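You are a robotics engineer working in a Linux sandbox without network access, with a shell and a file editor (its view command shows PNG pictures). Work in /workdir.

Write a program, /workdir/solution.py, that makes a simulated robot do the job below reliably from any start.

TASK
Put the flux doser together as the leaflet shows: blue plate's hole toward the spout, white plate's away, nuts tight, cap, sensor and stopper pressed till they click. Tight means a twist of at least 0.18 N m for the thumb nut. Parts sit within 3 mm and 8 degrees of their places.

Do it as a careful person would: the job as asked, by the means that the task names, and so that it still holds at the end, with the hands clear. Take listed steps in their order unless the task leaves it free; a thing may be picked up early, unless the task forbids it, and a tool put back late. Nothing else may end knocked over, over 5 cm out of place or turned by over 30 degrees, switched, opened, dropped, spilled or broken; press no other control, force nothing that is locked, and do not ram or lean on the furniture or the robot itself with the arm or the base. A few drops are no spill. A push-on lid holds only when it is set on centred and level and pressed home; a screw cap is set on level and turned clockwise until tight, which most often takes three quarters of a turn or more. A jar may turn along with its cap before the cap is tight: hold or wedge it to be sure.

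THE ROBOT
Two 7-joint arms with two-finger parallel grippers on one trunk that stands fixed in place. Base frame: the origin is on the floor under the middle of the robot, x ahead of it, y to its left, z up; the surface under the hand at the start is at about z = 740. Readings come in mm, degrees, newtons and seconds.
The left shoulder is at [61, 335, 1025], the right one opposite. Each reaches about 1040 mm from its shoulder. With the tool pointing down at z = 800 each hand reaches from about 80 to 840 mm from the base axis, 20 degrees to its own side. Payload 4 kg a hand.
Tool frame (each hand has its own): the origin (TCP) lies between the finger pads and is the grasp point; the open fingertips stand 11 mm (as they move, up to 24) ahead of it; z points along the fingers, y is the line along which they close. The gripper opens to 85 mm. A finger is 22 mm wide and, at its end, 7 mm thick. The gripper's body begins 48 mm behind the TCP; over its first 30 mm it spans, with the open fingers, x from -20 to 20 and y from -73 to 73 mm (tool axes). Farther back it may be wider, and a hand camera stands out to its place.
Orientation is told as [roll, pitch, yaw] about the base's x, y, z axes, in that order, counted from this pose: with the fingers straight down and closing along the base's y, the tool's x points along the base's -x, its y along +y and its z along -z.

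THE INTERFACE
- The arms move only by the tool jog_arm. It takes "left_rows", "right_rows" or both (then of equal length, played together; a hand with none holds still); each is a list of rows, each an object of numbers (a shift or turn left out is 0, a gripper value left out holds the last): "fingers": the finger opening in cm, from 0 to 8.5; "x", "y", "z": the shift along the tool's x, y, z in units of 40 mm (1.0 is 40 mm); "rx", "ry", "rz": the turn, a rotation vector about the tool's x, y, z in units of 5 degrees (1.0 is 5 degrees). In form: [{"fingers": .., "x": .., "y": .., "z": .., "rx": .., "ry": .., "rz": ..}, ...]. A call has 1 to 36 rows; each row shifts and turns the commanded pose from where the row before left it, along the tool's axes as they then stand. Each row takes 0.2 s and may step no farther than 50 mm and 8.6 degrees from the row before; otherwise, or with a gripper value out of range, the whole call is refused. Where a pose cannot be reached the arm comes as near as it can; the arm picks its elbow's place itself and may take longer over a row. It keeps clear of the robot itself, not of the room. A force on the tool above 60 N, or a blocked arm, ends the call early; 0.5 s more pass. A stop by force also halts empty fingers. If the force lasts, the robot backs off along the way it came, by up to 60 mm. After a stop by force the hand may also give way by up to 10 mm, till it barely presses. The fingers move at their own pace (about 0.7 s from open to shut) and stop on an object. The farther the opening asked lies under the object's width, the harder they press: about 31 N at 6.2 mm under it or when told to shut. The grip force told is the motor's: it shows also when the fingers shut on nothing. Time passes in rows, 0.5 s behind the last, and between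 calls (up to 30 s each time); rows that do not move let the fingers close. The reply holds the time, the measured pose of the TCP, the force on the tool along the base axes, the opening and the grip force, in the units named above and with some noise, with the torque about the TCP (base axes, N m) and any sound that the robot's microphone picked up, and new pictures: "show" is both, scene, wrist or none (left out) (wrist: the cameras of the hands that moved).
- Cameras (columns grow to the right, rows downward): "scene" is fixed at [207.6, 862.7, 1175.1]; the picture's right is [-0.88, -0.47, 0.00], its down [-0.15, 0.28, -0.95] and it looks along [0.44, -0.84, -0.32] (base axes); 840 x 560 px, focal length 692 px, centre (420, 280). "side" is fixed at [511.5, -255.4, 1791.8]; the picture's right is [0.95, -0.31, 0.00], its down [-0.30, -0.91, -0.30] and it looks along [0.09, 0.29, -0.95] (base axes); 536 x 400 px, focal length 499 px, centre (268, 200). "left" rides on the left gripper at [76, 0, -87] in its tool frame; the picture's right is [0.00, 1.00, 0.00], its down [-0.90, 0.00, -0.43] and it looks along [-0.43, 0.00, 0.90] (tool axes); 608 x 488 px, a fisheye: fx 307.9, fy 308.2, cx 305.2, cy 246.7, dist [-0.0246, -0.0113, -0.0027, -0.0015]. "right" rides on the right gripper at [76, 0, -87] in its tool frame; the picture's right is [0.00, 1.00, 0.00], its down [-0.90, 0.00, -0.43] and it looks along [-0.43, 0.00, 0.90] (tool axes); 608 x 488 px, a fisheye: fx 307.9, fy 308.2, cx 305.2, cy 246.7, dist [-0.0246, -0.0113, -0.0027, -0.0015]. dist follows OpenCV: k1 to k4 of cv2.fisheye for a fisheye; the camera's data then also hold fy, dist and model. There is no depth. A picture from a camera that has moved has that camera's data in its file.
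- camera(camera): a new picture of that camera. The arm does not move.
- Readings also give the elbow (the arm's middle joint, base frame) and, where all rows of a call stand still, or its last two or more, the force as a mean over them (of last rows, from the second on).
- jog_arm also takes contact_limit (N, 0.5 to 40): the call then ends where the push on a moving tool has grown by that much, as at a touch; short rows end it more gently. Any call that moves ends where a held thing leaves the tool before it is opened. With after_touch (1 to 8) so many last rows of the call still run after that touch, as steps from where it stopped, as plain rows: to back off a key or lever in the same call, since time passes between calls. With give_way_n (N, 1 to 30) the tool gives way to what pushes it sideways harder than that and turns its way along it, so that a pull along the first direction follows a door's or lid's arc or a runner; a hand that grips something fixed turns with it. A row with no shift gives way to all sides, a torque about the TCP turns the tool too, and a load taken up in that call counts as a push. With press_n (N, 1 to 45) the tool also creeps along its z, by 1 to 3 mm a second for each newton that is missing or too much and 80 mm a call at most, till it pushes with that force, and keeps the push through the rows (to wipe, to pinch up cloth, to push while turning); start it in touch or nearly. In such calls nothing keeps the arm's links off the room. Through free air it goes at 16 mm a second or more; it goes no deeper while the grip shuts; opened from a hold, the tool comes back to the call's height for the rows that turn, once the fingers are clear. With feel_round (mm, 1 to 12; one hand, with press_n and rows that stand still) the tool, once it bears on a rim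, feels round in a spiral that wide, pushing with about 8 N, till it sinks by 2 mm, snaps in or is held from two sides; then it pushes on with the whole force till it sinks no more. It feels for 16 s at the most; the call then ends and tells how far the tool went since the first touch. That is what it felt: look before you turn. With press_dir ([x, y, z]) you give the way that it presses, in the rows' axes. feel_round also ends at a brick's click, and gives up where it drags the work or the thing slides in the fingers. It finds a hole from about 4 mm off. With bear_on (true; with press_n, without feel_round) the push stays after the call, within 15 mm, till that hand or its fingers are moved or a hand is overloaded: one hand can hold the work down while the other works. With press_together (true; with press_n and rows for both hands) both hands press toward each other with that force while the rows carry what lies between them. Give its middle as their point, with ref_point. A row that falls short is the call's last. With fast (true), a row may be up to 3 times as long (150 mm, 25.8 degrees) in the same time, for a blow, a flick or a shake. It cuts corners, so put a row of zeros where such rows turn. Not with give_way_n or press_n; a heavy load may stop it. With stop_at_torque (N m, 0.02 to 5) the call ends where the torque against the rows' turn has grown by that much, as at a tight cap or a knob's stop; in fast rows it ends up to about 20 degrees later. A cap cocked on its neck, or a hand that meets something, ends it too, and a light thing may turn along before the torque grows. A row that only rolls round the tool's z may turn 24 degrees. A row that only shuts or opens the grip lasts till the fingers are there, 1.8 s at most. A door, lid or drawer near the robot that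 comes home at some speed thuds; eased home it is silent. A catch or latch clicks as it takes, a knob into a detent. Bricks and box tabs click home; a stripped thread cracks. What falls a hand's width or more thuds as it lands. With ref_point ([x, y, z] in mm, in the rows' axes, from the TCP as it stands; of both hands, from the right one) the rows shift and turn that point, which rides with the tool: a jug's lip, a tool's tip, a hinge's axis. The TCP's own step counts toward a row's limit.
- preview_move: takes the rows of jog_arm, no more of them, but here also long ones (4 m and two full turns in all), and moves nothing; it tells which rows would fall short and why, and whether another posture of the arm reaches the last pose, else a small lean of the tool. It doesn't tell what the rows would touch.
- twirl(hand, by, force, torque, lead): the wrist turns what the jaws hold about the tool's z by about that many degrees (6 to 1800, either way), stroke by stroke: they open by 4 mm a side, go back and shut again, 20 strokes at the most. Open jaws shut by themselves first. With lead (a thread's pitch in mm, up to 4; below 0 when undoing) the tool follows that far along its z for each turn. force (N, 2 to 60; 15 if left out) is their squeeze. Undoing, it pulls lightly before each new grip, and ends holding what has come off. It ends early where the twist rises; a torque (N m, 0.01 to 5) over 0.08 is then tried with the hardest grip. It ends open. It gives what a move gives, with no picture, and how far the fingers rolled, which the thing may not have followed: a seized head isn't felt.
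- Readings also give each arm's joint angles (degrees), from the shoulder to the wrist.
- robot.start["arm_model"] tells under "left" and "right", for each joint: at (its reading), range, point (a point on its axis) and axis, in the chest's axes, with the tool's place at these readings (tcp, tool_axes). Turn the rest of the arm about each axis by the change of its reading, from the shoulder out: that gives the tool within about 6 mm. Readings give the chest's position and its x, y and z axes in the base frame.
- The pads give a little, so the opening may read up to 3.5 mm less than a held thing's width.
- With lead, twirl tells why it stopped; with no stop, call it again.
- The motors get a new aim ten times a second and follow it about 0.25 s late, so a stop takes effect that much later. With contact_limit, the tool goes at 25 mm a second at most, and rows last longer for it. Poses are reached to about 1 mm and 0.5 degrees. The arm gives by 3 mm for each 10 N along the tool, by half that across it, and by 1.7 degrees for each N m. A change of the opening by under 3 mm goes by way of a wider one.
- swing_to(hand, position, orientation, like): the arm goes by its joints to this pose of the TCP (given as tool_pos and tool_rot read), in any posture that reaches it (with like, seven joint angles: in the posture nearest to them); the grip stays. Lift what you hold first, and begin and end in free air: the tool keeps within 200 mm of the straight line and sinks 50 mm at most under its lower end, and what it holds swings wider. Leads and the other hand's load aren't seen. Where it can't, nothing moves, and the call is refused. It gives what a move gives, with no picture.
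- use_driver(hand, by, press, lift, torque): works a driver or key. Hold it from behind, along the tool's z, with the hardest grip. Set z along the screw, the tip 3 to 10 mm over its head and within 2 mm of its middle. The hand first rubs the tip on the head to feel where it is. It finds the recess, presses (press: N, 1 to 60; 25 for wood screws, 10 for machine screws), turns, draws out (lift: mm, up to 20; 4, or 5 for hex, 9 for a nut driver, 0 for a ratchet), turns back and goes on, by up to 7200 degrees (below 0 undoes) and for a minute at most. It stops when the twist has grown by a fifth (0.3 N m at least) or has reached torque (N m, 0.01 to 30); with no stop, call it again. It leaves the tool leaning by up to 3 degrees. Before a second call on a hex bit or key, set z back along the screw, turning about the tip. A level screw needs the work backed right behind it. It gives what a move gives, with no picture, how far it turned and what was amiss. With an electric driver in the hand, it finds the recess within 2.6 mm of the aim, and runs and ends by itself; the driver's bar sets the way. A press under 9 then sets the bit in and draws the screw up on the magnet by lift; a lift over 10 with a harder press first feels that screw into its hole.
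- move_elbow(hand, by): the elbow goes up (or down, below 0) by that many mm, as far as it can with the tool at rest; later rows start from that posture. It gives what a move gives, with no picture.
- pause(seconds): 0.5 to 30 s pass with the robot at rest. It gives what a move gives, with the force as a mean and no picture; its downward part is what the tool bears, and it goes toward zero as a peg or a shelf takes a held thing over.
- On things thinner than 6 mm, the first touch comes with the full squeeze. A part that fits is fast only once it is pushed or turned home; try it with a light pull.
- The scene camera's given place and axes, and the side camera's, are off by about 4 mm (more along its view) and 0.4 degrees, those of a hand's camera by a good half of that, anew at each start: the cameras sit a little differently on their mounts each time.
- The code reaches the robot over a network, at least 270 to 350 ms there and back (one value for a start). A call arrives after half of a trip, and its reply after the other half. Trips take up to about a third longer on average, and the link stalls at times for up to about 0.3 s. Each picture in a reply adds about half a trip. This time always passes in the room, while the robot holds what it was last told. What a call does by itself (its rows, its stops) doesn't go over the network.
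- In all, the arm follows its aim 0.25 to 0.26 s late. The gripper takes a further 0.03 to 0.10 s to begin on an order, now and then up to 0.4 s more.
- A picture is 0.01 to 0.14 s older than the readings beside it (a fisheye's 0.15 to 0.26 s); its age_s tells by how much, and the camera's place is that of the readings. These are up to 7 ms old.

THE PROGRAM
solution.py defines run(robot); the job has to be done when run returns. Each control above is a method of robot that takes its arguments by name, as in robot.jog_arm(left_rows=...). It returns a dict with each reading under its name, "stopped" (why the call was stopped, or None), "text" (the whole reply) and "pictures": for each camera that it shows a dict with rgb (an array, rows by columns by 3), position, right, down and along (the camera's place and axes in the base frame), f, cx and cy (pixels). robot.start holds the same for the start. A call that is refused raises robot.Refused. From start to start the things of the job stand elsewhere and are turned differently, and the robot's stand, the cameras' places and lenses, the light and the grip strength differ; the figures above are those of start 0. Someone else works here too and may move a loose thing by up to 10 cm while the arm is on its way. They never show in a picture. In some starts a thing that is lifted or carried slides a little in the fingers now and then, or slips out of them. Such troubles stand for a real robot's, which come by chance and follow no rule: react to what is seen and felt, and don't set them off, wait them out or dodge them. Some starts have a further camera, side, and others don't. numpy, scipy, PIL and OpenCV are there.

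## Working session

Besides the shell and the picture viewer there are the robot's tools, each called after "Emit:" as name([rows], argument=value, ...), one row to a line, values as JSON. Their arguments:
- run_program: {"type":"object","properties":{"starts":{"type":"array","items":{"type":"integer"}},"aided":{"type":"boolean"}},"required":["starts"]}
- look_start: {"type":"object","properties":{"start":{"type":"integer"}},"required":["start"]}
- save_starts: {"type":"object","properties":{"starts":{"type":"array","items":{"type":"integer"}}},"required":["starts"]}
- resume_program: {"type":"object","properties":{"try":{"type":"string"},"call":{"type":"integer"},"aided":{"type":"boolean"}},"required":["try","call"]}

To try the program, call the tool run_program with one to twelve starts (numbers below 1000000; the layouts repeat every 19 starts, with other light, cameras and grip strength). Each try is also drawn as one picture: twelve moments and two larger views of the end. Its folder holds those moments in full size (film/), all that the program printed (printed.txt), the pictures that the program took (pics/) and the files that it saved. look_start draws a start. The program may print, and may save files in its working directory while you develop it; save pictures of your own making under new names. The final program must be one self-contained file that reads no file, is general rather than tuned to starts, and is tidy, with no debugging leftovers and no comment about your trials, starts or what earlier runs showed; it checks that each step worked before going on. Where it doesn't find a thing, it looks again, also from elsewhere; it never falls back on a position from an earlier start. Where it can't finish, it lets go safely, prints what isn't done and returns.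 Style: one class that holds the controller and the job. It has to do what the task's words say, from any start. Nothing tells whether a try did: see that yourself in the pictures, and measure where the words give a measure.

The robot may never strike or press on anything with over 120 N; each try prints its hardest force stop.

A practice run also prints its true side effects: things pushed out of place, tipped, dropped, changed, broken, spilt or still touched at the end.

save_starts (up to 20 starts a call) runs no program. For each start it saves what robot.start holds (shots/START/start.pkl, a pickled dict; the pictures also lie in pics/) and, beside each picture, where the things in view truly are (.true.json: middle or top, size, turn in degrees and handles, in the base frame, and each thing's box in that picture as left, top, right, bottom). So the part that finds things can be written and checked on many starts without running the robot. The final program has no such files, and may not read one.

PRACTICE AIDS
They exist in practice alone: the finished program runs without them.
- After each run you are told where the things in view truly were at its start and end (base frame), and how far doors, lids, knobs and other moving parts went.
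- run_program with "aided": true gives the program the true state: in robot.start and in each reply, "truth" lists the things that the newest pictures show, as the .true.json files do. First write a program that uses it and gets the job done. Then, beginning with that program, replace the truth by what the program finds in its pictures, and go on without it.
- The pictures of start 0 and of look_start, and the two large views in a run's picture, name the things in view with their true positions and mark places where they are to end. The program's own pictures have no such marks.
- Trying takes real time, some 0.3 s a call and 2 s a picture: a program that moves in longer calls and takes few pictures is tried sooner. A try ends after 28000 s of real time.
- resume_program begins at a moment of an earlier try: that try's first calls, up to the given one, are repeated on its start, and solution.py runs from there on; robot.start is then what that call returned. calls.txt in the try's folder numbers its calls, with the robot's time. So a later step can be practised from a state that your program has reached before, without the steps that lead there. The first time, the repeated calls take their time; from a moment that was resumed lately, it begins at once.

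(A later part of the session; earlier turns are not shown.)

```bash
cd /workdir; cat src/c_vision.py src/d_find.py
```

```text
    # ---- Seeing: outlines of known solids, fitted to the edges in the hand cameras' pictures ----

    def view_of(self, hand, picture, tool, opening):
        camera = np.eye(4)
        axes = np.column_stack([picture[key] for key in ('right', 'down', 'along')])
        camera[:3, :3] = Rotation.from_matrix(axes).as_matrix()
        camera[:3, 3] = picture['position']
        lens = (np.array([picture['f'], picture.get('fy', picture['f'])]),
                np.array([picture['cx'], picture['cy']]), np.array(picture.get('dist', np.zeros(4))))
        return View(hand, np.ascontiguousarray(picture['rgb'][..., :3]), lens, camera, tool, opening)

    def eye(self, view):
        """The camera's pose, corrected for how it sits on its mount."""
        return view.camera @ self.mount[view.hand]

    def project(self, view, points, eye=None):
        local = carry(inverse(self.eye(view) if eye is None else eye), points)
        focal, centre, dist = view.lens
        off_axis = np.hypot(local[..., 0], local[..., 1]) + 1e-9
        angle = np.minimum(np.arctan2(off_axis, local[..., 2]), 1.3)
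        bent = angle * np.polyval([*dist[::-1], 1], angle ** 2)
        return centre + focal * local[..., :2] * (bent / off_axis)[..., None]

    @staticmethod
    def hidden(solids, points, eye):
        """Which points have one of the solids between them and the eye."""
        ray = eye - points + 1e-6
        result = np.zeros(len(points), bool)
        for form, x, y, half_x, half_y, low, high in solids:
            if low == high or form == 'glass':
                continue
            start = points - (x, y, (low + high) / 2)
            half = np.array([half_x, half_y, (high - low) / 2]) - 0.15
            first, second = (-half - start) / ray, (half - start) / ray
            near, far = np.minimum(first, second).max(1), np.maximum(first, second).min(1)
            if form == 'rod':
                a, b = (ray[:, :2] ** 2).sum(1), (start[:, :2] * ray[:, :2]).sum(1)
                root = np.sqrt(np.maximum(b * b - a * ((start[:, :2] ** 2).sum(1) - half[0] ** 2), 0))
                near, far = np.maximum(near, (-b - root) / a), np.minimum(far, (root - b) / a)
            result |= (near < far) & (far > 0) & (near < 1)
        return result

    def in_sight(self, view, points):
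        """Which points lie within the picture and are not covered by the gripper."""
        pixels = self.project(view, points)
        focal, centre, _ = view.lens
        size = np.array(view.image.shape[1::-1])
        inside = (length((pixels - centre) / focal) < 0.96) & ((pixels > 5) & (pixels < size - 6)).all(1)
        back = inverse(view.tool)
        eye = carry(back, self.eye(view)[:3, 3])
        return inside & ~self.hidden(self.gripper(view.opening), carry(back, points), eye)

    @staticmethod
    def edges(solid, eye, step):
        """Points along one solid's rims and upright edges, and the directions of these."""
        form, x, y, half_x, half_y, low, high = solid
        lines, points, directions = [], [], []
        if form == 'box':
            corners = [(x + i * half_x, y + j * half_y) for i, j in ((1, 1), (-1, 1), (-1, -1), (1, -1))]
            lines += [((*corners[i - 1], z), (*corners[i], z)) for z in {low, high} for i in range(4)]
        else:
            angle = np.linspace(0, 2 * np.pi, max(12, int(2 * np.pi * half_x / step)), endpoint=False)
            for z in {low, high}:
                points.append(np.c_[x + half_x * np.cos(angle), y + half_x * np.sin(angle), 0 * angle + z])
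                directions.append(np.c_[-np.sin(angle), np.cos(angle), 0 * angle])
            offset = eye[:2] - (x, y)
            aside = np.arccos(min(1, half_x / (length(offset) + 1e-9)))
            corners = [(x + half_x * np.cos(angle), y + half_x * np.sin(angle))
                       for angle in np.radians(heading(offset)) + np.array([aside, -aside]) if aside]
        if high > low:
            lines += [((*corner, low), (*corner, high)) for corner in corners]
        for start, end in np.array(lines, float).reshape(-1, 2, 3):
            count = int(length(np.cross(end - start, eye - start)) / length(eye - start) / step)
            points.append(start + np.outer((np.arange(count) + 0.5) / max(count, 1), end - start))
            directions.append(np.tile((end - start) / length(end - start), (count, 1)))
        return np.vstack(points), np.vstack(directions)

    def outline(self, solids, eye, step):
        """The edges of a part that show from the eye, in the part's frame."""
        bodies = [solid for solid in solids if solid[6] > solid[5] and solid[0] != 'glass']
        found = []
        for solid in solids:
            points, directions = self.edges(solid, eye, step)
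            keep = ~self.hidden(bodies, points, eye)
            for form, x, y, half_x, half_y, low, high in bodies if solid in bodies else ():
                across = np.abs(points[:, :2] - (x, y)) / (half_x - 0.1, half_y - 0.1)
                within = (across.max(1) if form == 'box' else length(across)) < 1
                keep &= ~(within & (points[:, 2] >= low) & (points[:, 2] <= high))
            found.append(np.hstack([points, directions])[keep])
        found = np.vstack(found)
        return found[:, :3], found[:, 3:]

    def match_edges(self, view, solids, pose, reach, screens=()):
        """Pairs each outline point with the picture's edge within reach (pixels) across it."""
        eye = self.eye(view)[:3, 3]
        step = max(2.5 * length(eye - pose[:3, 3]) / view.lens[0][0], max(s[3] for s in solids) / 40)
        local, directions = self.outline(solids, carry(inverse(pose), eye), step)
        points = carry(pose, local)
        keep = self.in_sight(view, points)
        for other, place in screens:
            keep &= ~self.hidden(other, carry(inverse(place), points), carry(inverse(place), eye))
        if keep.sum() < 4:
            return None
        local, directions = local[keep], directions[keep]
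        pixels = self.project(view, points[keep])
        along = self.project(view, carry(pose, local + 0.1 * directions)) - pixels
        along /= length(along)[:, None] + 1e-12
        normal = along[:, ::-1] * (1, -1)
        offsets = np.arange(-reach - 1.5, reach + 1.6, 0.5)
        grid = pixels[:, None] + offsets[:, None] * normal[:, None]
        image = view.image.astype(np.float32)
        rows = [cv2.remap(image, (grid + shift * along[:, None]).astype(np.float32), None, cv2.INTER_CUBIC)
                for shift in (-1, 0, 1)]
        profile = sum(rows) / 3
        slope = length(profile[:, 2:] - profile[:, :-2])
        slope = (slope[:, 2:] + 2 * slope[:, 1:-1] + slope[:, :-2]) / 4
        before, at, after = slope[:, :-2], slope[:, 1:-1], slope[:, 2:]
        merit = np.sqrt(at) * ((at >= before) & (at >= after)) * np.exp(-0.5 * (offsets[3:-3] / (0.7 * reach)) ** 2)
        each, best = np.arange(len(local)), merit.argmax(1)
        before, at, after = before[each, best], at[each, best], after[each, best]
        shift = offsets[3:-3][best] + 0.25 * np.clip((after - before) / (2 * at - before - after + 1e-6), -1, 1)
        faint = 2 if solids[0][0] == 'glass' else 5
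        strength = np.where(merit[each, best] > 0, at, 0)
        return local, normal, (pixels * normal).sum(1) + shift, strength ** 2 / (strength ** 2 + faint ** 2)

    def fit(self, solids, views, pose, spread, reaches=(6, 4, 2.5, 1.5), axes=None, screens=(), calibrate=False):
        """Moves a part's pose till its outline lies on the pictures' edges.

        spread is how far the pose may plausibly be off (three shifts, three turns) along the given
        axes. With calibrate, the mount of the views' camera is corrected too. Returns the pose and
        the share of the outline that was found.
        """
        frame = np.eye(4)
        frame[:3, :3] = (pose if axes is None else axes)[:3, :3]
        frame[:3, 3] = carry(pose, (0, 0, max(solid[6] for solid in solids) / 2))
        scale = np.r_[spread, MOUNT_SPREAD if calibrate else np.zeros(6)]
        free = np.flatnonzero(scale)
        state = np.zeros(12)

        def placed(values):
            return frame @ pose_of(values[:3], values[3:6]) @ inverse(frame) @ pose

        def misses(values, pairs):
            place = placed(values)
            return np.concatenate([
                (self.project(view, carry(place, local),
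                              view.camera @ pose_of(values[6:9], values[9:]) if calibrate else None)
                 * normal).sum(1) - target for view, (local, normal, target, _) in pairs])

        for reach in reaches:
            pairs = [(view, self.match_edges(view, solids, placed(state), reach, screens)) for view in views]
            pairs = [pair for pair in pairs if pair[1] is not None]
            if not pairs:
                return pose, 0.0
            trust = np.concatenate([match[3] for _, match in pairs])
            miss = misses(state, pairs)
            slopes = np.column_stack([(misses(state + 0.01 * np.eye(12)[i], pairs) - miss) / 0.01 for i in free])
            start, first = state[free], miss
            for width in np.geomspace(reach / 2, reach / 4, 5):
                weight = trust / (1 + (miss / width) ** 2) ** 2 / (2 * width) ** 2
                stiffness = np.diag(scale[free] ** -2.0)
                change = np.linalg.solve(slopes.T @ (slopes * weight[:, None]) + stiffness,
                                         -slopes.T @ (weight * first) - stiffness @ start)
                state[free], miss = start + change, first + slopes @ change
            if calibrate:
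                self.mount[views[0].hand] = pose_of(state[6:9], state[9:])
        return placed(state), float(np.mean(trust * np.exp(-0.5 * (miss / 0.6) ** 2)))

    # ---- Finding: maps of the table from above, searched for each part's colour and outline ----

    def plan_view(self, view, level, xs, ys):
        """A picture redrawn as if it showed a level plane from above, and how much each cell counts."""
        points = np.stack(np.broadcast_arrays(xs[:, None], ys[None], TABLE + level), -1)
        image = cv2.remap(view.image, self.project(view, points).astype(np.float32), None, cv2.INTER_LINEAR)
        coarse = points[::3, ::3]
        seen = self.in_sight(view, coarse.reshape(-1, 3)).reshape(coarse.shape[:2]).astype(np.uint8)
        seen = cv2.erode(np.kron(seen, np.ones((3, 3), np.uint8))[:len(xs), :len(ys)], np.ones((7, 7)))
        ray = self.eye(view)[:3, 3] - points
        weight = seen * (ray[..., 2] / length(ray)) ** 6 * (300 / length(ray)) ** 2
        return image.astype(np.float32), weight.astype(np.float32)

    def table_colour(self, view):
        """The colour of the bare table in a picture."""
        x, y, z = self.eye(view)[:3, 3]
        span = np.linspace(-1, 1, 60) * (z - TABLE)
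        points = np.stack(np.broadcast_arrays(x + span[:, None], y + span[None], TABLE), -1).reshape(-1, 3)
        points = points[self.in_sight(view, points)]
        pixels = self.project(view, points).astype(int)
        colours = view.image[pixels[:, 1], pixels[:, 0]].astype(float) + 1
        logs = np.log(colours[::4])
        crowd = (length(logs[:, None] - logs[None]) < 0.15).sum(1) * (colours[::4].mean(1) < 190)
        return np.median(colours[length(np.log(colours) - logs[crowd.argmax()]) < 0.3], 0)

    def chart(self, views, level, xs, ys):
        """Colours relative to the table's, and edge directions (at double angle), merged over the views."""
        total = np.zeros((len(xs), len(ys), 6), np.float32)
        for view in views:
            x, y, z = self.eye(view)[:3, 3]
            rows, columns = (np.flatnonzero(np.abs(axis - middle) < 1.3 * (z - TABLE) + 40)
                             for axis, middle in ((xs, x), (ys, y)))
            if min(len(rows), len(columns)) < 8:
                continue
            image, weight = self.plan_view(view, level, xs[rows], ys[columns])
            image /= self.grey[view.hand].astype(np.float32)
            dx, dy = (cv2.Sobel(np.sqrt(image), -1, *order, scale=1 / 8) for order in ((0, 1), (1, 0)))
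            tensor = np.stack([(dx * dx - dy * dy).sum(2), (2 * dx * dy).sum(2)], -1)
            energy = (dx * dx + dy * dy).sum(2)
            tensor /= (0.5 * energy + cv2.GaussianBlur(energy, (0, 0), 2.5) + 0.012 ** 2)[..., None]
            total[rows[0]:rows[-1] + 1, columns[0]:columns[-1] + 1] += (
                np.dstack([image, tensor, np.ones_like(weight)]) * weight[..., None])
        seen = total[..., 5] > 1e-3
        merged = total[..., :5] / np.maximum(total[..., 5:], 1e-3)
        return np.where(seen[..., None], merged[..., :3], 1), merged[..., 3:], seen

    @staticmethod
    def has_colour(colours, name):
        """Which of these colours (relative to the table's) go by that name."""
        colours = np.asarray(colours, np.float32)
        hsv = cv2.cvtColor(colours.reshape(1, -1, 3), cv2.COLOR_RGB2HSV).reshape(colours.shape)
        hue, tolerance, saturation, value, _ = COLOURS[name]
        return ((np.abs(wrap(hsv[..., 0] - hue)) <= tolerance)
                & (hsv[..., 1] >= saturation[0]) & (hsv[..., 1] <= saturation[1])
                & (hsv[..., 2] >= value[0]) & (hsv[..., 2] <= value[1]))

    def solids_of(self, name):
        return self.assembly() if name == 'drive' else PARTS[name].solids

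    def rest_of(self, name, tilt):
        """A part's pose when it rests on the table at this tilt, with its middle over the origin."""
        if not tilt:
            return pose_of((0, 0, TABLE))
        part = PARTS[name]
        turned = pose_of(turn=(0, tilt, 0)) @ spin(-part.holds[0][2]) @ pose_of((0, 0, -height_of(name) / 2))
        points = np.vstack([self.surface(part.solids, 1), (0, 0, height_of(name))])
        return raised(turned, TABLE - carry(turned, points)[:, 2].min())

    def candidates(self, kind, tilt, charts, xs, ys, count):
        """The likeliest poses on the charts of a part that rests at this tilt."""
        part, rest = PARTS[kind], self.rest_of(kind, tilt)
        points, directions = self.outline(self.solids_of(kind), carry(inverse(rest), (0, 0, 5000)), CELL)
        points, directions = carry(raised(rest, -TABLE), points), directions @ rest[:3, :3].T
        low = points[:, 2] < max(LEVELS) + 10
        points, directions = points[low], directions[low]
        levels = np.array(LEVELS)[np.abs(points[:, 2:] - LEVELS).argmin(1)]
        radius = length(points[:, :2]).max()
        size = [fft.next_fast_len(len(axis) + int(radius / CELL) + 2) for axis in (xs, ys)]
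        fields = {level: fft.fft2(cv2.GaussianBlur(charts[level][1], (0, 0), 0.7) @ np.complex64([1, 1j]), size)
                  for level in set(levels)}
        period = 360 if tilt % 180 or kind == 'holder' else min(part.symmetry, 180)
        yaws = np.arange(0, period or 1, 240 / radius)
        scores = np.zeros((len(yaws), len(xs), len(ys)), np.float32)
        for score, yaw in zip(scores, yaws):
            cells = np.rint(carry(spin(yaw), points)[:, :2] / CELL).astype(int)
            phase = np.exp(2j * np.radians(heading(directions.T) + yaw + 90)) / len(points)
            product = 0
            for level, field in fields.items():
                kernel = np.zeros(size, np.complex64)
                np.add.at(kernel, tuple(cells.T), phase * (levels == level))
                product = product + field * fft.fft2(kernel).conj()
            score[:] = fft.ifft2(product).real[:len(xs), :len(ys)]
        colours = charts[30 if kind == 'sensor' and not tilt else np.sort(levels)[len(levels) // 2]][0]
        coloured = cv2.GaussianBlur(self.has_colour(colours, part.colour).astype(np.float32), (0, 0),
                                    radius / CELL / 2.5 + 0.8)
        merit = scores.max(0) * np.minimum(coloured / {'grey': 0.8, 'clear': 1}.get(part.colour, 0.2), 1) ** 2
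        peaks = np.argwhere((merit == cv2.dilate(merit, np.ones((9, 9)))) & (merit > 0.04))
        peaks = sorted(peaks, key=lambda peak: -merit[tuple(peak)])[:count]
        return [pose_of((xs[i], ys[j], 0), (0, 0, yaws[scores[:, i, j].argmax()])) @ rest for i, j in peaks]

    def best_views(self, views, pose, count=3):
        """The views that show a place from nearest."""
        middle = carry(pose, [(0, 0, 15)])
        showing = [view for view in views if self.in_sight(view, middle)[0]]
        return sorted(showing, key=lambda view: length((self.eye(view)[:3, 3] - middle[0]) * (2, 2, 1)))[:count]

    def colour_share(self, kind, views, pose):
        """The share of a part's surface that shows its colour, if it has that pose."""
        part = PARTS[kind]
        points = self.surface(part.solids, 3)
        if kind == 'sensor':
            points = points[(points[:, 2] > 20) & (points[:, 2] < 43)]
        for form, x, y, half_x, _, low, high in part.solids:
            if low == high and form != 'seam':
                points = points[length(points[:, :2] - (x, y)) > half_x + 1]
        found = [np.zeros(0)]
        for view in views:
            showing = carry(pose, points[~self.hidden(part.solids, points, carry(inverse(pose), self.eye(view)[:3, 3]))])
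            pixels = np.rint(self.project(view, showing[self.in_sight(view, showing)])).astype(int)
            if len(pixels):
                found.append(self.has_colour(view.image[pixels[:, 1], pixels[:, 0]] / self.grey[view.hand], part.colour))
        return np.concatenate(found).sum() / max(1, sum(map(len, found)))

    @staticmethod
    def surface(solids, step):
        """Points all over the solids' faces."""
        found = []
        for form, x, y, half_x, half_y, low, high in solids:
            if high > low:
                axes = [np.linspace(-1, 1, int(2 * half / step) + 2) for half in (half_x, half_y, (high - low) / 2)]
                grid = np.stack(np.meshgrid(*axes), -1).reshape(-1, 3)
                grid = grid[np.abs(grid[:, :2] if form == 'glass' else grid).max(1) == 1]
                if form != 'box':
                    grid[:, :2] *= (np.abs(grid[:, :2]).max(1) / (length(grid[:, :2]) + 1e-9))[:, None]
                found.append(grid * (half_x, half_y, (high - low) / 2) + (x, y, (low + high) / 2))
        return np.vstack(found)

    def examine(self, kind, views, pose, scatter=0):
        """Fits a part that rests on the table near this pose; returns the pose and how well it agrees.

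        If it agrees poorly, the fit is also tried from guesses that lie off by the scatter.
        """
        part, solids = PARTS[kind], self.solids_of(kind)
        views, lying = self.best_views(views, pose), abs(pose[2, 2]) < 0.9
        spread = (4, 4, 0, 0, 0, 10 if lying else 6 if part.symmetry else 0)
        best = self.fit(solids, views, pose, spread, axes=np.eye(4))
        if scatter and best[1] < 0.72:
            best = best_of([best] + [self.fit(solids, views, shift @ pose, spread, axes=np.eye(4))
                                     for shift in around(scatter)])
        if part.symmetry == 360:
            best = best_of([best, self.fit(solids, views, best[0] @ spin(180), spread, (2.5, 1.5))])
        if lying:
            middle = pose_of(carry(best[0], (0, 0, height_of(kind) / 2)))
            guesses = [middle @ spin(yaw) @ inverse(middle) @ best[0] for yaw in (90, 180, 270)]
            best = best_of([best] + [self.fit(solids, views, guess, spread, axes=np.eye(4)) for guess in guesses])
        pose, share = best
        return pose, share * min(1, self.colour_share(kind, views, pose) / COLOURS[part.colour][4]) ** 2

    def detect(self, name, tilt, views, charts, xs, ys):
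        """The best pose in a region for a part that rests at this tilt, and its score."""
        found = []
        for pose in self.candidates(name, tilt, charts, xs, ys, 12):
            if len(found) < 6 and not self.taken(pose, name):
                found.append(self.examine(name, views, pose))
                if found[-1][1] > SURE and not tilt:
                    break
        return best_of(found)

    def locate(self, names, views, xs, ys, tumbled=False, least=LIKELY):
        """Looks for these parts within a region of the table and notes where they are."""
        charts = {level: self.chart(views, level, xs, ys) for level in LEVELS}
        for name in names:
            self.loose.pop(name, None)
        for name in sorted(names, key=lambda name: name == 'barrel'):
            pose, score = self.detect(name, 0, views, charts, xs, ys)
            for tilt in TUMBLES[name].tilts if tumbled and name in TUMBLES else ():
                other, other_score = self.detect(name, tilt, views, charts, xs, ys)
                pose, score = best_of([(pose, score), (other, other_score - 0.05)])
            if score > least:
                self.loose[name] = pose
        return charts

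    def taken(self, pose, name):
        """Whether another known thing is at this place, or it has twice proved not to hold the part."""
        on_drive = (self.drive is not None and name != 'drive'
                    and (np.abs((inverse(self.drive) @ pose)[:2, 3]) < (80, 55)).all())
        return (on_drive or any(length(pose[:2, 3] - other[:2, 3]) < 14 for other in self.loose.values())
                or sum(length(pose[:2, 3] - other[:2, 3]) < 8 for other in self.decoys) > 1)

    def map_clutter(self, chart, xs, ys):
        """Notes what else is on the table: low things, and leaflets that lean back from their front edge."""
        colours, _, seen = chart
        grid = np.stack(np.broadcast_arrays(xs[:, None], ys[None], TABLE + 20), -1)
        distance = cKDTree(self.known_points()[:, :2]).query(grid[..., :2], distance_upper_bound=30)[0]
        odd = ((np.abs(np.log(colours + 1e-3)).max(2) > 0.3) | ~seen) & (distance > 25)
        self.clutter = grid[::3, ::3][odd[::3, ::3]]
        paper = colours.mean(2) * (self.has_colour(colours, 'white') & (distance > 10))
        front = (np.roll(paper, -3, 0) > 1.3 * np.roll(colours.mean(2), 4, 0)).astype(np.uint8)
        front[(xs < 550) | (xs > xs[-8])] = 0
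        front = cv2.morphologyEx(front, cv2.MORPH_OPEN, np.ones((1, 41), np.uint8)) > 0
        feet = grid[:, ::4][(front & ~np.roll(front, 1, 0))[:, ::4]] - (-4, 0, 20)
        self.leaflet = (feet[:, None] + np.outer(np.arange(0, 270, 9), (0.55, 0, 1))).reshape(-1, 3)
```

```bash
cd /workdir; cat src/e_move.py src/f_plan.py
```

```text
    # ---- Moving ----

    def read(self, reply):
        self.heard += reply['text']
        for hand in SIDES:
            if f'{hand}_tool_pos' in reply:
                tool = pose_of(reply[f'{hand}_tool_pos'])
                tool[:3, :3] = Rotation.from_euler('xyz', reply[f'{hand}_tool_rot'], degrees=True).as_matrix()
                self.tool[hand] = tool @ DOWN
                self.opening[hand] = reply[f'{hand}_width']
                self.joints[hand] = reply[f'{hand}_joint angles']
                self.force[hand] = np.array(reply[f'{hand}_contact_force'], float)
        return reply

    def look(self, hand):
        picture = self.read(self.robot.camera(camera=hand))['pictures'][hand]
        return self.view_of(hand, picture, self.tool[hand], self.opening[hand])

    def reset_goal(self, hand):
        """Takes the tool's measured pose for its commanded one, which the robot doesn't tell."""
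        self.goal[hand], self.doubt[hand] = self.tool[hand], 1

    def is_at(self, hand, pose):
        miss = inverse(self.tool[hand]) @ pose
        return length(miss[:3, 3]) < 9 and length(turn_of(miss)) < 4

    def update_goal(self, hand, rows):
        """Carries the commanded pose along the rows; returns whether the tool has followed them."""
        for row in rows:
            values = np.array([row.get(key, 0) for key in ROW_KEYS])
            self.goal[hand] = self.goal[hand] @ pose_of(40 * values[:3], 5 * values[3:])
        if not self.is_at(hand, self.goal[hand]):
            self.fell_short.add(hand)
            return False
        if length(self.force[hand]) < 2.5:
            # A tool in free air shows the commanded pose, but for backlash.
            self.goal[hand] = blend(self.goal[hand], self.tool[hand], self.doubt[hand])
            self.doubt[hand] = max(0.3, self.doubt[hand] / 2)
        return True

    def jog(self, hand, rows, **options):
        """Plays any number of rows, as far as the arm follows; returns what touch stopped them, or None."""
        for first in range(0, len(rows), 36):
            batch = [{key: float(value) for key, value in row.items()} for row in rows[first:first + 36]]
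            stopped = self.read(self.robot.jog_arm(**{f'{hand}_rows': batch}, **options))['stopped']
            followed = not stopped and 'press_n' not in options and self.update_goal(hand, batch)
            if not followed:
                self.reset_goal(hand)
            self.check_hold()
            if not followed:
                return stopped
        return None

    def check_hold(self):
        if self.held and self.opening[self.held.hand] < self.held.width - 4:
            lost, self.held = self.held, None
            self.trail.append(self.tool[lost.hand])
            raise RuntimeError(f'the {lost.name} slipped out of the fingers')

    def follow(self, hand, poses, step=45, opening=None, **options):
        """Sets the fingers if told to, then leads the tool through these poses, easing it in and out."""
        stations = [self.goal[hand]]
        for pose in poses:
            here = stations[-1]
            count = int(max(length(pose[:3, 3] - here[:3, 3]) / step, length(turn_of(inverse(here) @ pose)) / 8)) + 1
            stations += [blend(here, pose, (i + 1) / count) for i in range(count)]
        if not options:
            stations.insert(1, blend(*stations[:2], 0.3))
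            stations.insert(-1, blend(*stations[-2:], 0.75))
        rows = [] if opening is None else [{'fingers': min(opening, 85) / 10}]
        return self.jog(hand, rows + list(map(row_between, stations, stations[1:])), **options)

    def go_to_level(self, hand, level, **options):
        """Moves the tool straight up or down."""
        tool = self.tool[hand]
        return self.follow(hand, [self.within_reach(hand, raised(tool, level - tool[2, 3]))], **options)

    @staticmethod
    def wrist_offset(hand, tool):
        """From the shoulder to the wrist."""
        return tool[:3, 3] - WRIST * tool[:3, 2] - np.multiply(SHOULDER, (1, SIDES[hand], 1))

    def within_reach(self, hand, tool):
        """The pose, drawn level toward the shoulder as far as it is out of reach."""
        offset = self.wrist_offset(hand, tool)
        spare = np.sqrt(max(REACH ** 2 - offset[2] ** 2, 0)) / length(offset[:2]) - 1
        return pose_of((*(offset[:2] * min(spare, 0)), 0)) @ tool

    def wrist_angles(self, hand, tool):
        """The wrist's swing and bend, and its twist from one end of its range, with the elbow up."""
        offset = self.wrist_offset(hand, tool)
        span = length(offset)
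        corner = np.arccos(np.clip((FOREARM ** 2 + span ** 2 - UPPER_ARM ** 2) / (2 * FOREARM * span), -1, 1))
        forearm = Rotation.from_euler('ZY', (np.radians(heading(offset)), np.arccos(offset[2] / span) + corner))
        local = forearm.as_matrix().T @ tool[:3, :3]
        return heading(local[:, 2]), tilt_of(local), SIDES[hand] * (heading(local[2]) + 180) % 360

    def attitude(self, hand, tool):
        """The tool's lean (a rotation vector), its yaw, and that yaw counted like the wrist's twist."""
        axis = np.cross((0, 0, -1), tool[:3, 2])
        lean = axis / (length(axis) + 1e-12) * np.degrees(np.arctan2(length(axis), -tool[2, 2]))
        yaw = heading((pose_of(turn=-lean) @ tool)[:3, 1]) - 90
        swing, _, twist = self.wrist_angles(hand, tool)
        twist = twist if abs(swing) < 110 else 180
        return lean, yaw, twist + wrap(SIDES[hand] * (yaw - heading(self.wrist_offset(hand, tool))) - twist)

    def flying_level(self, tool, points):
        """The height at which a tool in this place and attitude clears the points with its wrist and its load."""
        def top(centre, radius):
            return points[length(points[:, :2] - centre[:2]) < radius, 2].max(initial=TABLE + 58)

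        hang = max(25, length(self.held.pose[:3, 3]) + 4 if self.held else 0)
        wrist = [top(tool[:3, 3] - back * tool[:3, 2], 75) + back * tool[2, 2] + 55 for back in (180, 280)]
        return max(top(tool[:3, 3], 125) + hang + 9, *wrist)

    def travel(self, hand, target, opening=None):
        """Goes to a pose over the top of everything in the way, turning the way that the wrist allows."""
        start, target = self.tool[hand], self.within_reach(hand, target)
        (lean, yaw, twist), (new_lean, _, new_twist) = self.attitude(hand, start), self.attitude(hand, target)
        twist += 360 * round((180 - self.joints[hand][6] - twist) / 360)
        if abs(wrap(new_twist - twist)) < 25 and -15 < twist + wrap(new_twist - twist) < 375:
            new_twist = twist + wrap(new_twist - twist)
        turn = (SIDES[hand] * (new_twist - twist)
                + wrap(heading(self.wrist_offset(hand, target)) - heading(self.wrist_offset(hand, start))))
        distance = length(target[:2, 3] - start[:2, 3])
        shares = np.linspace(0, 1, int(max(distance / 35, np.hypot(turn, length(new_lean - lean)) / 7.5)) + 2)
        path = [pose_of(start[:3, 3] + share * (target[:3, 3] - start[:3, 3]), lean + share * (new_lean - lean))
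                @ spin(yaw + share * turn) @ DOWN for share in shares]
        points = self.obstacles()
        needed = np.array([self.flying_level(pose, points) for pose in path])
        needed[0], needed[-1] = max(needed[0], start[2, 3]), max(needed[-1], target[2, 3])
        needed = np.minimum(np.maximum.accumulate(needed), np.maximum.accumulate(needed[::-1])[::-1])
        needed = (needed[None] - 28 * np.abs(np.arange(len(path))[:, None] - np.arange(len(path)))).max(1)
        path = [self.within_reach(hand, raised(pose, z - pose[2, 3])) for pose, z in zip(path, needed)]
        if distance < 12 and abs(turn) < 12:
            path = []
        if abs(self.opening[hand] - (opening or 0)) < 3:
            opening = None
        if self.follow(hand, path + [target], opening=opening) or not self.is_at(hand, target):
            raise RuntimeError(f'the {hand} hand was held up on its way')

    def swing_home(self, hand):
        side = SIDES[hand]
        self.read(self.robot.swing_to(hand=hand, position=[HOME[0], side * HOME[1], HOME[2]],
                                      orientation=[0, 0, side * 45], like=HOME_JOINTS))
        self.reset_goal(hand)
        self.fell_short.discard(hand)
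        self.check_hold()

    def is_cramped(self, hand):
        _, _, elbow, _, swing, bend, _ = self.joints[hand]
        return hand in self.fell_short or abs(elbow) > 65 or abs(swing) > 120 or bend < -5

    def park(self, hand):
        """Takes a hand out of the other's way and gives its arm the usual posture."""
        home = pose_of(np.multiply(HOME, (1, SIDES[hand], 1)), (0, 0, SIDES[hand] * 45)) @ DOWN
        if self.is_cramped(hand):
            self.go_to_level(hand, HOME[2] - 30)
        elif not self.is_at(hand, home):
            self.travel(hand, home)
        if self.is_cramped(hand) or np.abs(np.subtract(self.joints[hand], HOME_JOINTS)).max() > 30:
            self.swing_home(hand)

    def use(self, hand):
        """Makes room for this hand, and eases its arm."""
        for other in sorted(SIDES, key=lambda other: other == hand):
            if other != hand or self.is_cramped(hand):
                self.park(other)
        self.active = hand

    # ---- Planning grasps ----

    def assembly(self):
        """The drive with all that sits on it, as solids in the drive's frame."""
        return [(form, x + seat[0], y + seat[1], half_x, half_y, low + seat[2], high + seat[2])
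                for name in ['drive'] + self.built for seat in [PARTS[name].seat]
                for form, x, y, half_x, half_y, low, high in PARTS[name].solids]

    def known_points(self, but=None):
        """Points all over the drive and the loose parts."""
        things = [(PARTS[name].solids, pose) for name, pose in self.loose.items() if name != but]
        things += [] if self.drive is None else [(self.assembly(), self.drive)]
        return np.vstack([np.zeros((0, 3))] + [carry(pose, self.surface(solids, 6)) for solids, pose in things])

    def clearance(self, tool, opening, points):
        """How near the gripper comes to those of the points that stand above its fingertips."""
        floor = (tool @ pose_of((0, 0, self.fingertip(opening))))[2, 3] - 11 * abs(tool[2, 0])
        floor = TABLE if abs(tool[2, 0]) > 0.55 else floor
        near = length(points[:, :2] - (tool[:2, 3] - 150 * tool[:2, 2])) < 190 + 60 * abs(tool[2, 0])
        local = carry(inverse(tool), points[(points[:, 2] > floor) & near])
        nearest = 30.0
        for form, x, y, half_x, half_y, low, high in self.gripper(opening) + CAMERA:
            outside = np.abs(local - (x, y, (low + high) / 2))
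            if form == 'rod':
                outside[:, 0], outside[:, 1] = length(outside[:, :2]), 0
            outside -= (half_x, half_y, (high - low) / 2)
            nearest = (length(np.maximum(outside, 0)) + np.minimum(outside.max(1), 0)).min(initial=nearest)
        return nearest

    def body_height(self, tool):
        """How high the gripper's body and its camera stay over the table."""
        corners = [(x + side * half_x, 0, high) for _, x, _, half_x, _, _, high in self.gripper(85) + CAMERA
                   for side in (-1, 1) if high < -20]
        return carry(tool, corners)[:, 2].min() - TABLE

    def stance_cost(self, hand, tool, opening, points, headroom):
        """How awkward a tool pose is; infinite if it is out of reach or the gripper doesn't fit there."""
        offset = self.wrist_offset(hand, tool)
        stretch, steep = length(offset + (0, 0, headroom)), abs(tool[2, 0]) > 0.55
        if stretch > REACH or length(offset[:2]) < (330 if steep else 250):
            return np.inf
        swing, bend, twist = self.wrist_angles(hand, tool)
        if abs(swing) > 100 or not 25 * steep < bend < 105:
            return np.inf
        room = min(self.clearance(tool, opening, points), self.body_height(tool) - 3)
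        if room < 1:
            return np.inf
        twist = abs(twist - 180)
        return (max(0, stretch - 690) / 6 + twist / 100 + max(0, twist - (125 if steep else 150)) / 3
                + max(0, abs(swing) - 65) / 3 + max(0, bend - 90, 15 - bend) / 2 + 2 * max(0, 10 - room)
                + max(0, 10 - self.clearance(tool, opening, self.clutter)))

    def grips(self, name):
        """The ways to hold an upright part: the grip, the part's width there, and a cost."""
        found = []
        for x, y, yaw, width, tips in PARTS[name].holds:
            aside = 8 * (width == RING)
            for lean in LEANS:
                edge = pose_of((x, y, tips + (11 - aside) * np.sin(np.radians(lean))), (0, 0, yaw)) @ DOWN
                grip = edge @ pose_of(turn=(0, lean, 0)) @ pose_of((aside, 0, -self.fingertip(width)))
                found.append((grip, width, lean + np.hypot(x, y) / 10 + aside))
        return found

    def turning_grips(self, name, tilt, new_tilt):
        """Like grips, for a tumbled part that is to rest at a new tilt: the tool leans one way, then the other."""
        _, width, low, high, floor = TUMBLES[name]
        rests = self.rest_of(name, tilt), self.rest_of(name, new_tilt)
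        tips = np.mgrid[-12:13, 0:1, -8:17].reshape(3, -1).T
        corners = tips[:, None] + [(-11, 0, 0), (11, 0, 0)]
        found = []
        for yaw, lean in np.mgrid[0:360:180, -180:180:5].reshape(2, -1).T:
            frame = (pose_of((0, 0, (low + high) / 2), (0, 0, PARTS[name].holds[0][2] + yaw))
                     @ DOWN @ pose_of(turn=(0, lean, 0)))
            leans = np.array([heading([-tool[2, 2], tool[2, 0]]) for tool in (rest @ frame for rest in rests)])
            if leans.min() < -45 or leans.max() > 68:
                continue
            waist = carry(inverse(frame), np.outer(np.arange(low, high), (0, 0, 1))) - tips[:, None]
            covered = ((np.abs(waist[..., 0]) < 10) & (waist[..., 2] < -0.5) & (waist[..., 2] > -28)).sum(1)
            taking, leaving = (carry(rest @ frame, corners)[..., 2].min(1) - TABLE - 2 for rest in rests)
            costs = 2 * np.maximum(0, 16 - covered) + 2 * np.maximum(0, -leaving) + np.abs(tips[:, 0]) / 5
            costs[(covered < 4) | (taking < 0) | (leaving < -6) | (carry(frame, corners)[..., 2].min(1) < floor)] = np.inf
            if costs.min() < np.inf:
                grip = frame @ pose_of(tips[costs.argmin()] - (0, 0, self.fingertip(width)))
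                found.append((grip, width, costs.min() + (leans - 8) @ (leans - 8) / 200))
        return found

    @staticmethod
    def variants(name, pose):
        """All poses in which a part looks as it does in this one, and is gripped alike."""
        period = 360 if abs(pose[2, 2]) < 0.9 else PARTS[name].symmetry or 15
        return [pose @ spin(yaw) for yaw in range(0, 360, period)]

    def best_stance(self, hand, grip, opening, poses, points, headroom):
        return min(((self.stance_cost(hand, pose @ grip, opening, points, headroom), pose) for pose in poses),
                   key=lambda option: option[0])

    def seat_of(self, name):
        return self.drive @ pose_of(PARTS[name].seat)

    def nearer_hand(self, place):
        return min(SIDES, key=lambda hand: length(self.wrist_offset(hand, pose_of(place[:3, 3]) @ DOWN)))

    def obstacles(self, but=None):
        return np.vstack([self.known_points(but), self.leaflet])

    def plan(self, name, pose):
        """The best grasp with which one hand can take a part from this pose to its seat, or None."""
        part, points = PARTS[name], self.obstacles(name)
        best = Grasp(np.inf, *[None] * 6)
        for grip, width, cost in sorted(self.grips(name), key=lambda option: option[2]) if tilt_of(pose) < 5 else ():
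            upright = -grip[2, 2] > np.cos(np.radians(1 if part.fastening == 'screw' else 10))
            for hand in SIDES if upright and cost < best.cost and width != RING else ():
                picking, start = self.best_stance(hand, grip, width + 18, self.variants(name, pose), points, 15)
                if cost + picking < best.cost:
                    placing, seat = self.best_stance(hand, grip, width + 10, self.variants(name, self.seat_of(name)),
                                                     points, part.entry + 10)
                    if cost + picking + placing < best.cost:
                        best = Grasp(cost + picking + placing, hand, grip, width, start, inverse(self.drive) @ seat, None)
        return best if best.hand else None

    def pick_options(self, name, pose, grips):
        """The grasps that are possible with these grips, the best first."""
        points, options = self.obstacles(name), []
        for grip, width, cost in grips:
            for hand in SIDES:
                picking, start = self.best_stance(hand, grip, width + 18, self.variants(name, pose), points, 15)
                if picking < np.inf:
                    options.append(Grasp(cost + picking, hand, grip, width, start, None, None))
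        return sorted(options, key=lambda option: option.cost)

    def free_place(self, name, grasp, tilt=0):
        """A pose on a bare spot of the table where a part in this grasp can be put, to be taken on from there."""
        points, rest = self.obstacles(name), self.rest_of(name, tilt)
        spots = np.mgrid[380:740:15, -300:301:15].reshape(2, -1).T
        radius = length(carry(rest, self.surface(PARTS[name].solids, 10))[:, :2]).max()
        room = cKDTree(np.vstack([points, self.clutter])[:, :2]).query(spots)[0] - radius
        stretches = [length(spots - np.multiply(SHOULDER[:2], (1, SIDES[hand])))
                     for hand in (grasp.hand, self.nearer_hand(self.seat_of(name)))]
        usable = (room > 15) & (np.max(stretches, 0) < 690)
        cost = length(spots - grasp.pose[:2, 3]) + 8 * np.maximum(0, (75 if tilt else 55) - room)
        onward = self.turning_grips(name, tilt, next_tilt(tilt)) if tilt else None
        for spot in spots[usable][np.argsort(cost[usable])][:90:3]:
            poses = [pose_of((*spot, 0), (0, 0, yaw)) @ rest for yaw in range(0, 360, 15)]
            costs = np.array([self.stance_cost(grasp.hand, pose @ grasp.grip, grasp.width + 18, points, 60)
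                              + abs(wrap(heading(pose[:, 1]) - heading(grasp.pose[:, 1]))) / 30 for pose in poses])
            if tilt:
                costs += [min([option.cost for option in self.pick_options(name, pose, onward)], default=np.inf)
                          if cost < 25 else np.inf for pose, cost in zip(poses, costs)]
            best = poses[costs.argmin()]
            if costs.min() < 90 if tilt else costs.min() < 25 and self.plan(name, best):
                return best
        return None

    def plan_relay(self, name, pose):
        """A grasp that takes a part to a better spot or brings it nearer to upright, or None."""
        tilt = round(tilt_of(pose))
        for new_tilt in (next_tilt(tilt), tilt) if tilt else (0,):
            grips = self.turning_grips(name, tilt, new_tilt) if tilt else self.grips(name)
            for grasp in self.pick_options(name, pose, grips)[:4]:
                place = self.free_place(name, grasp, new_tilt)
                if place is not None:
                    return grasp._replace(place=place)
        return None
```

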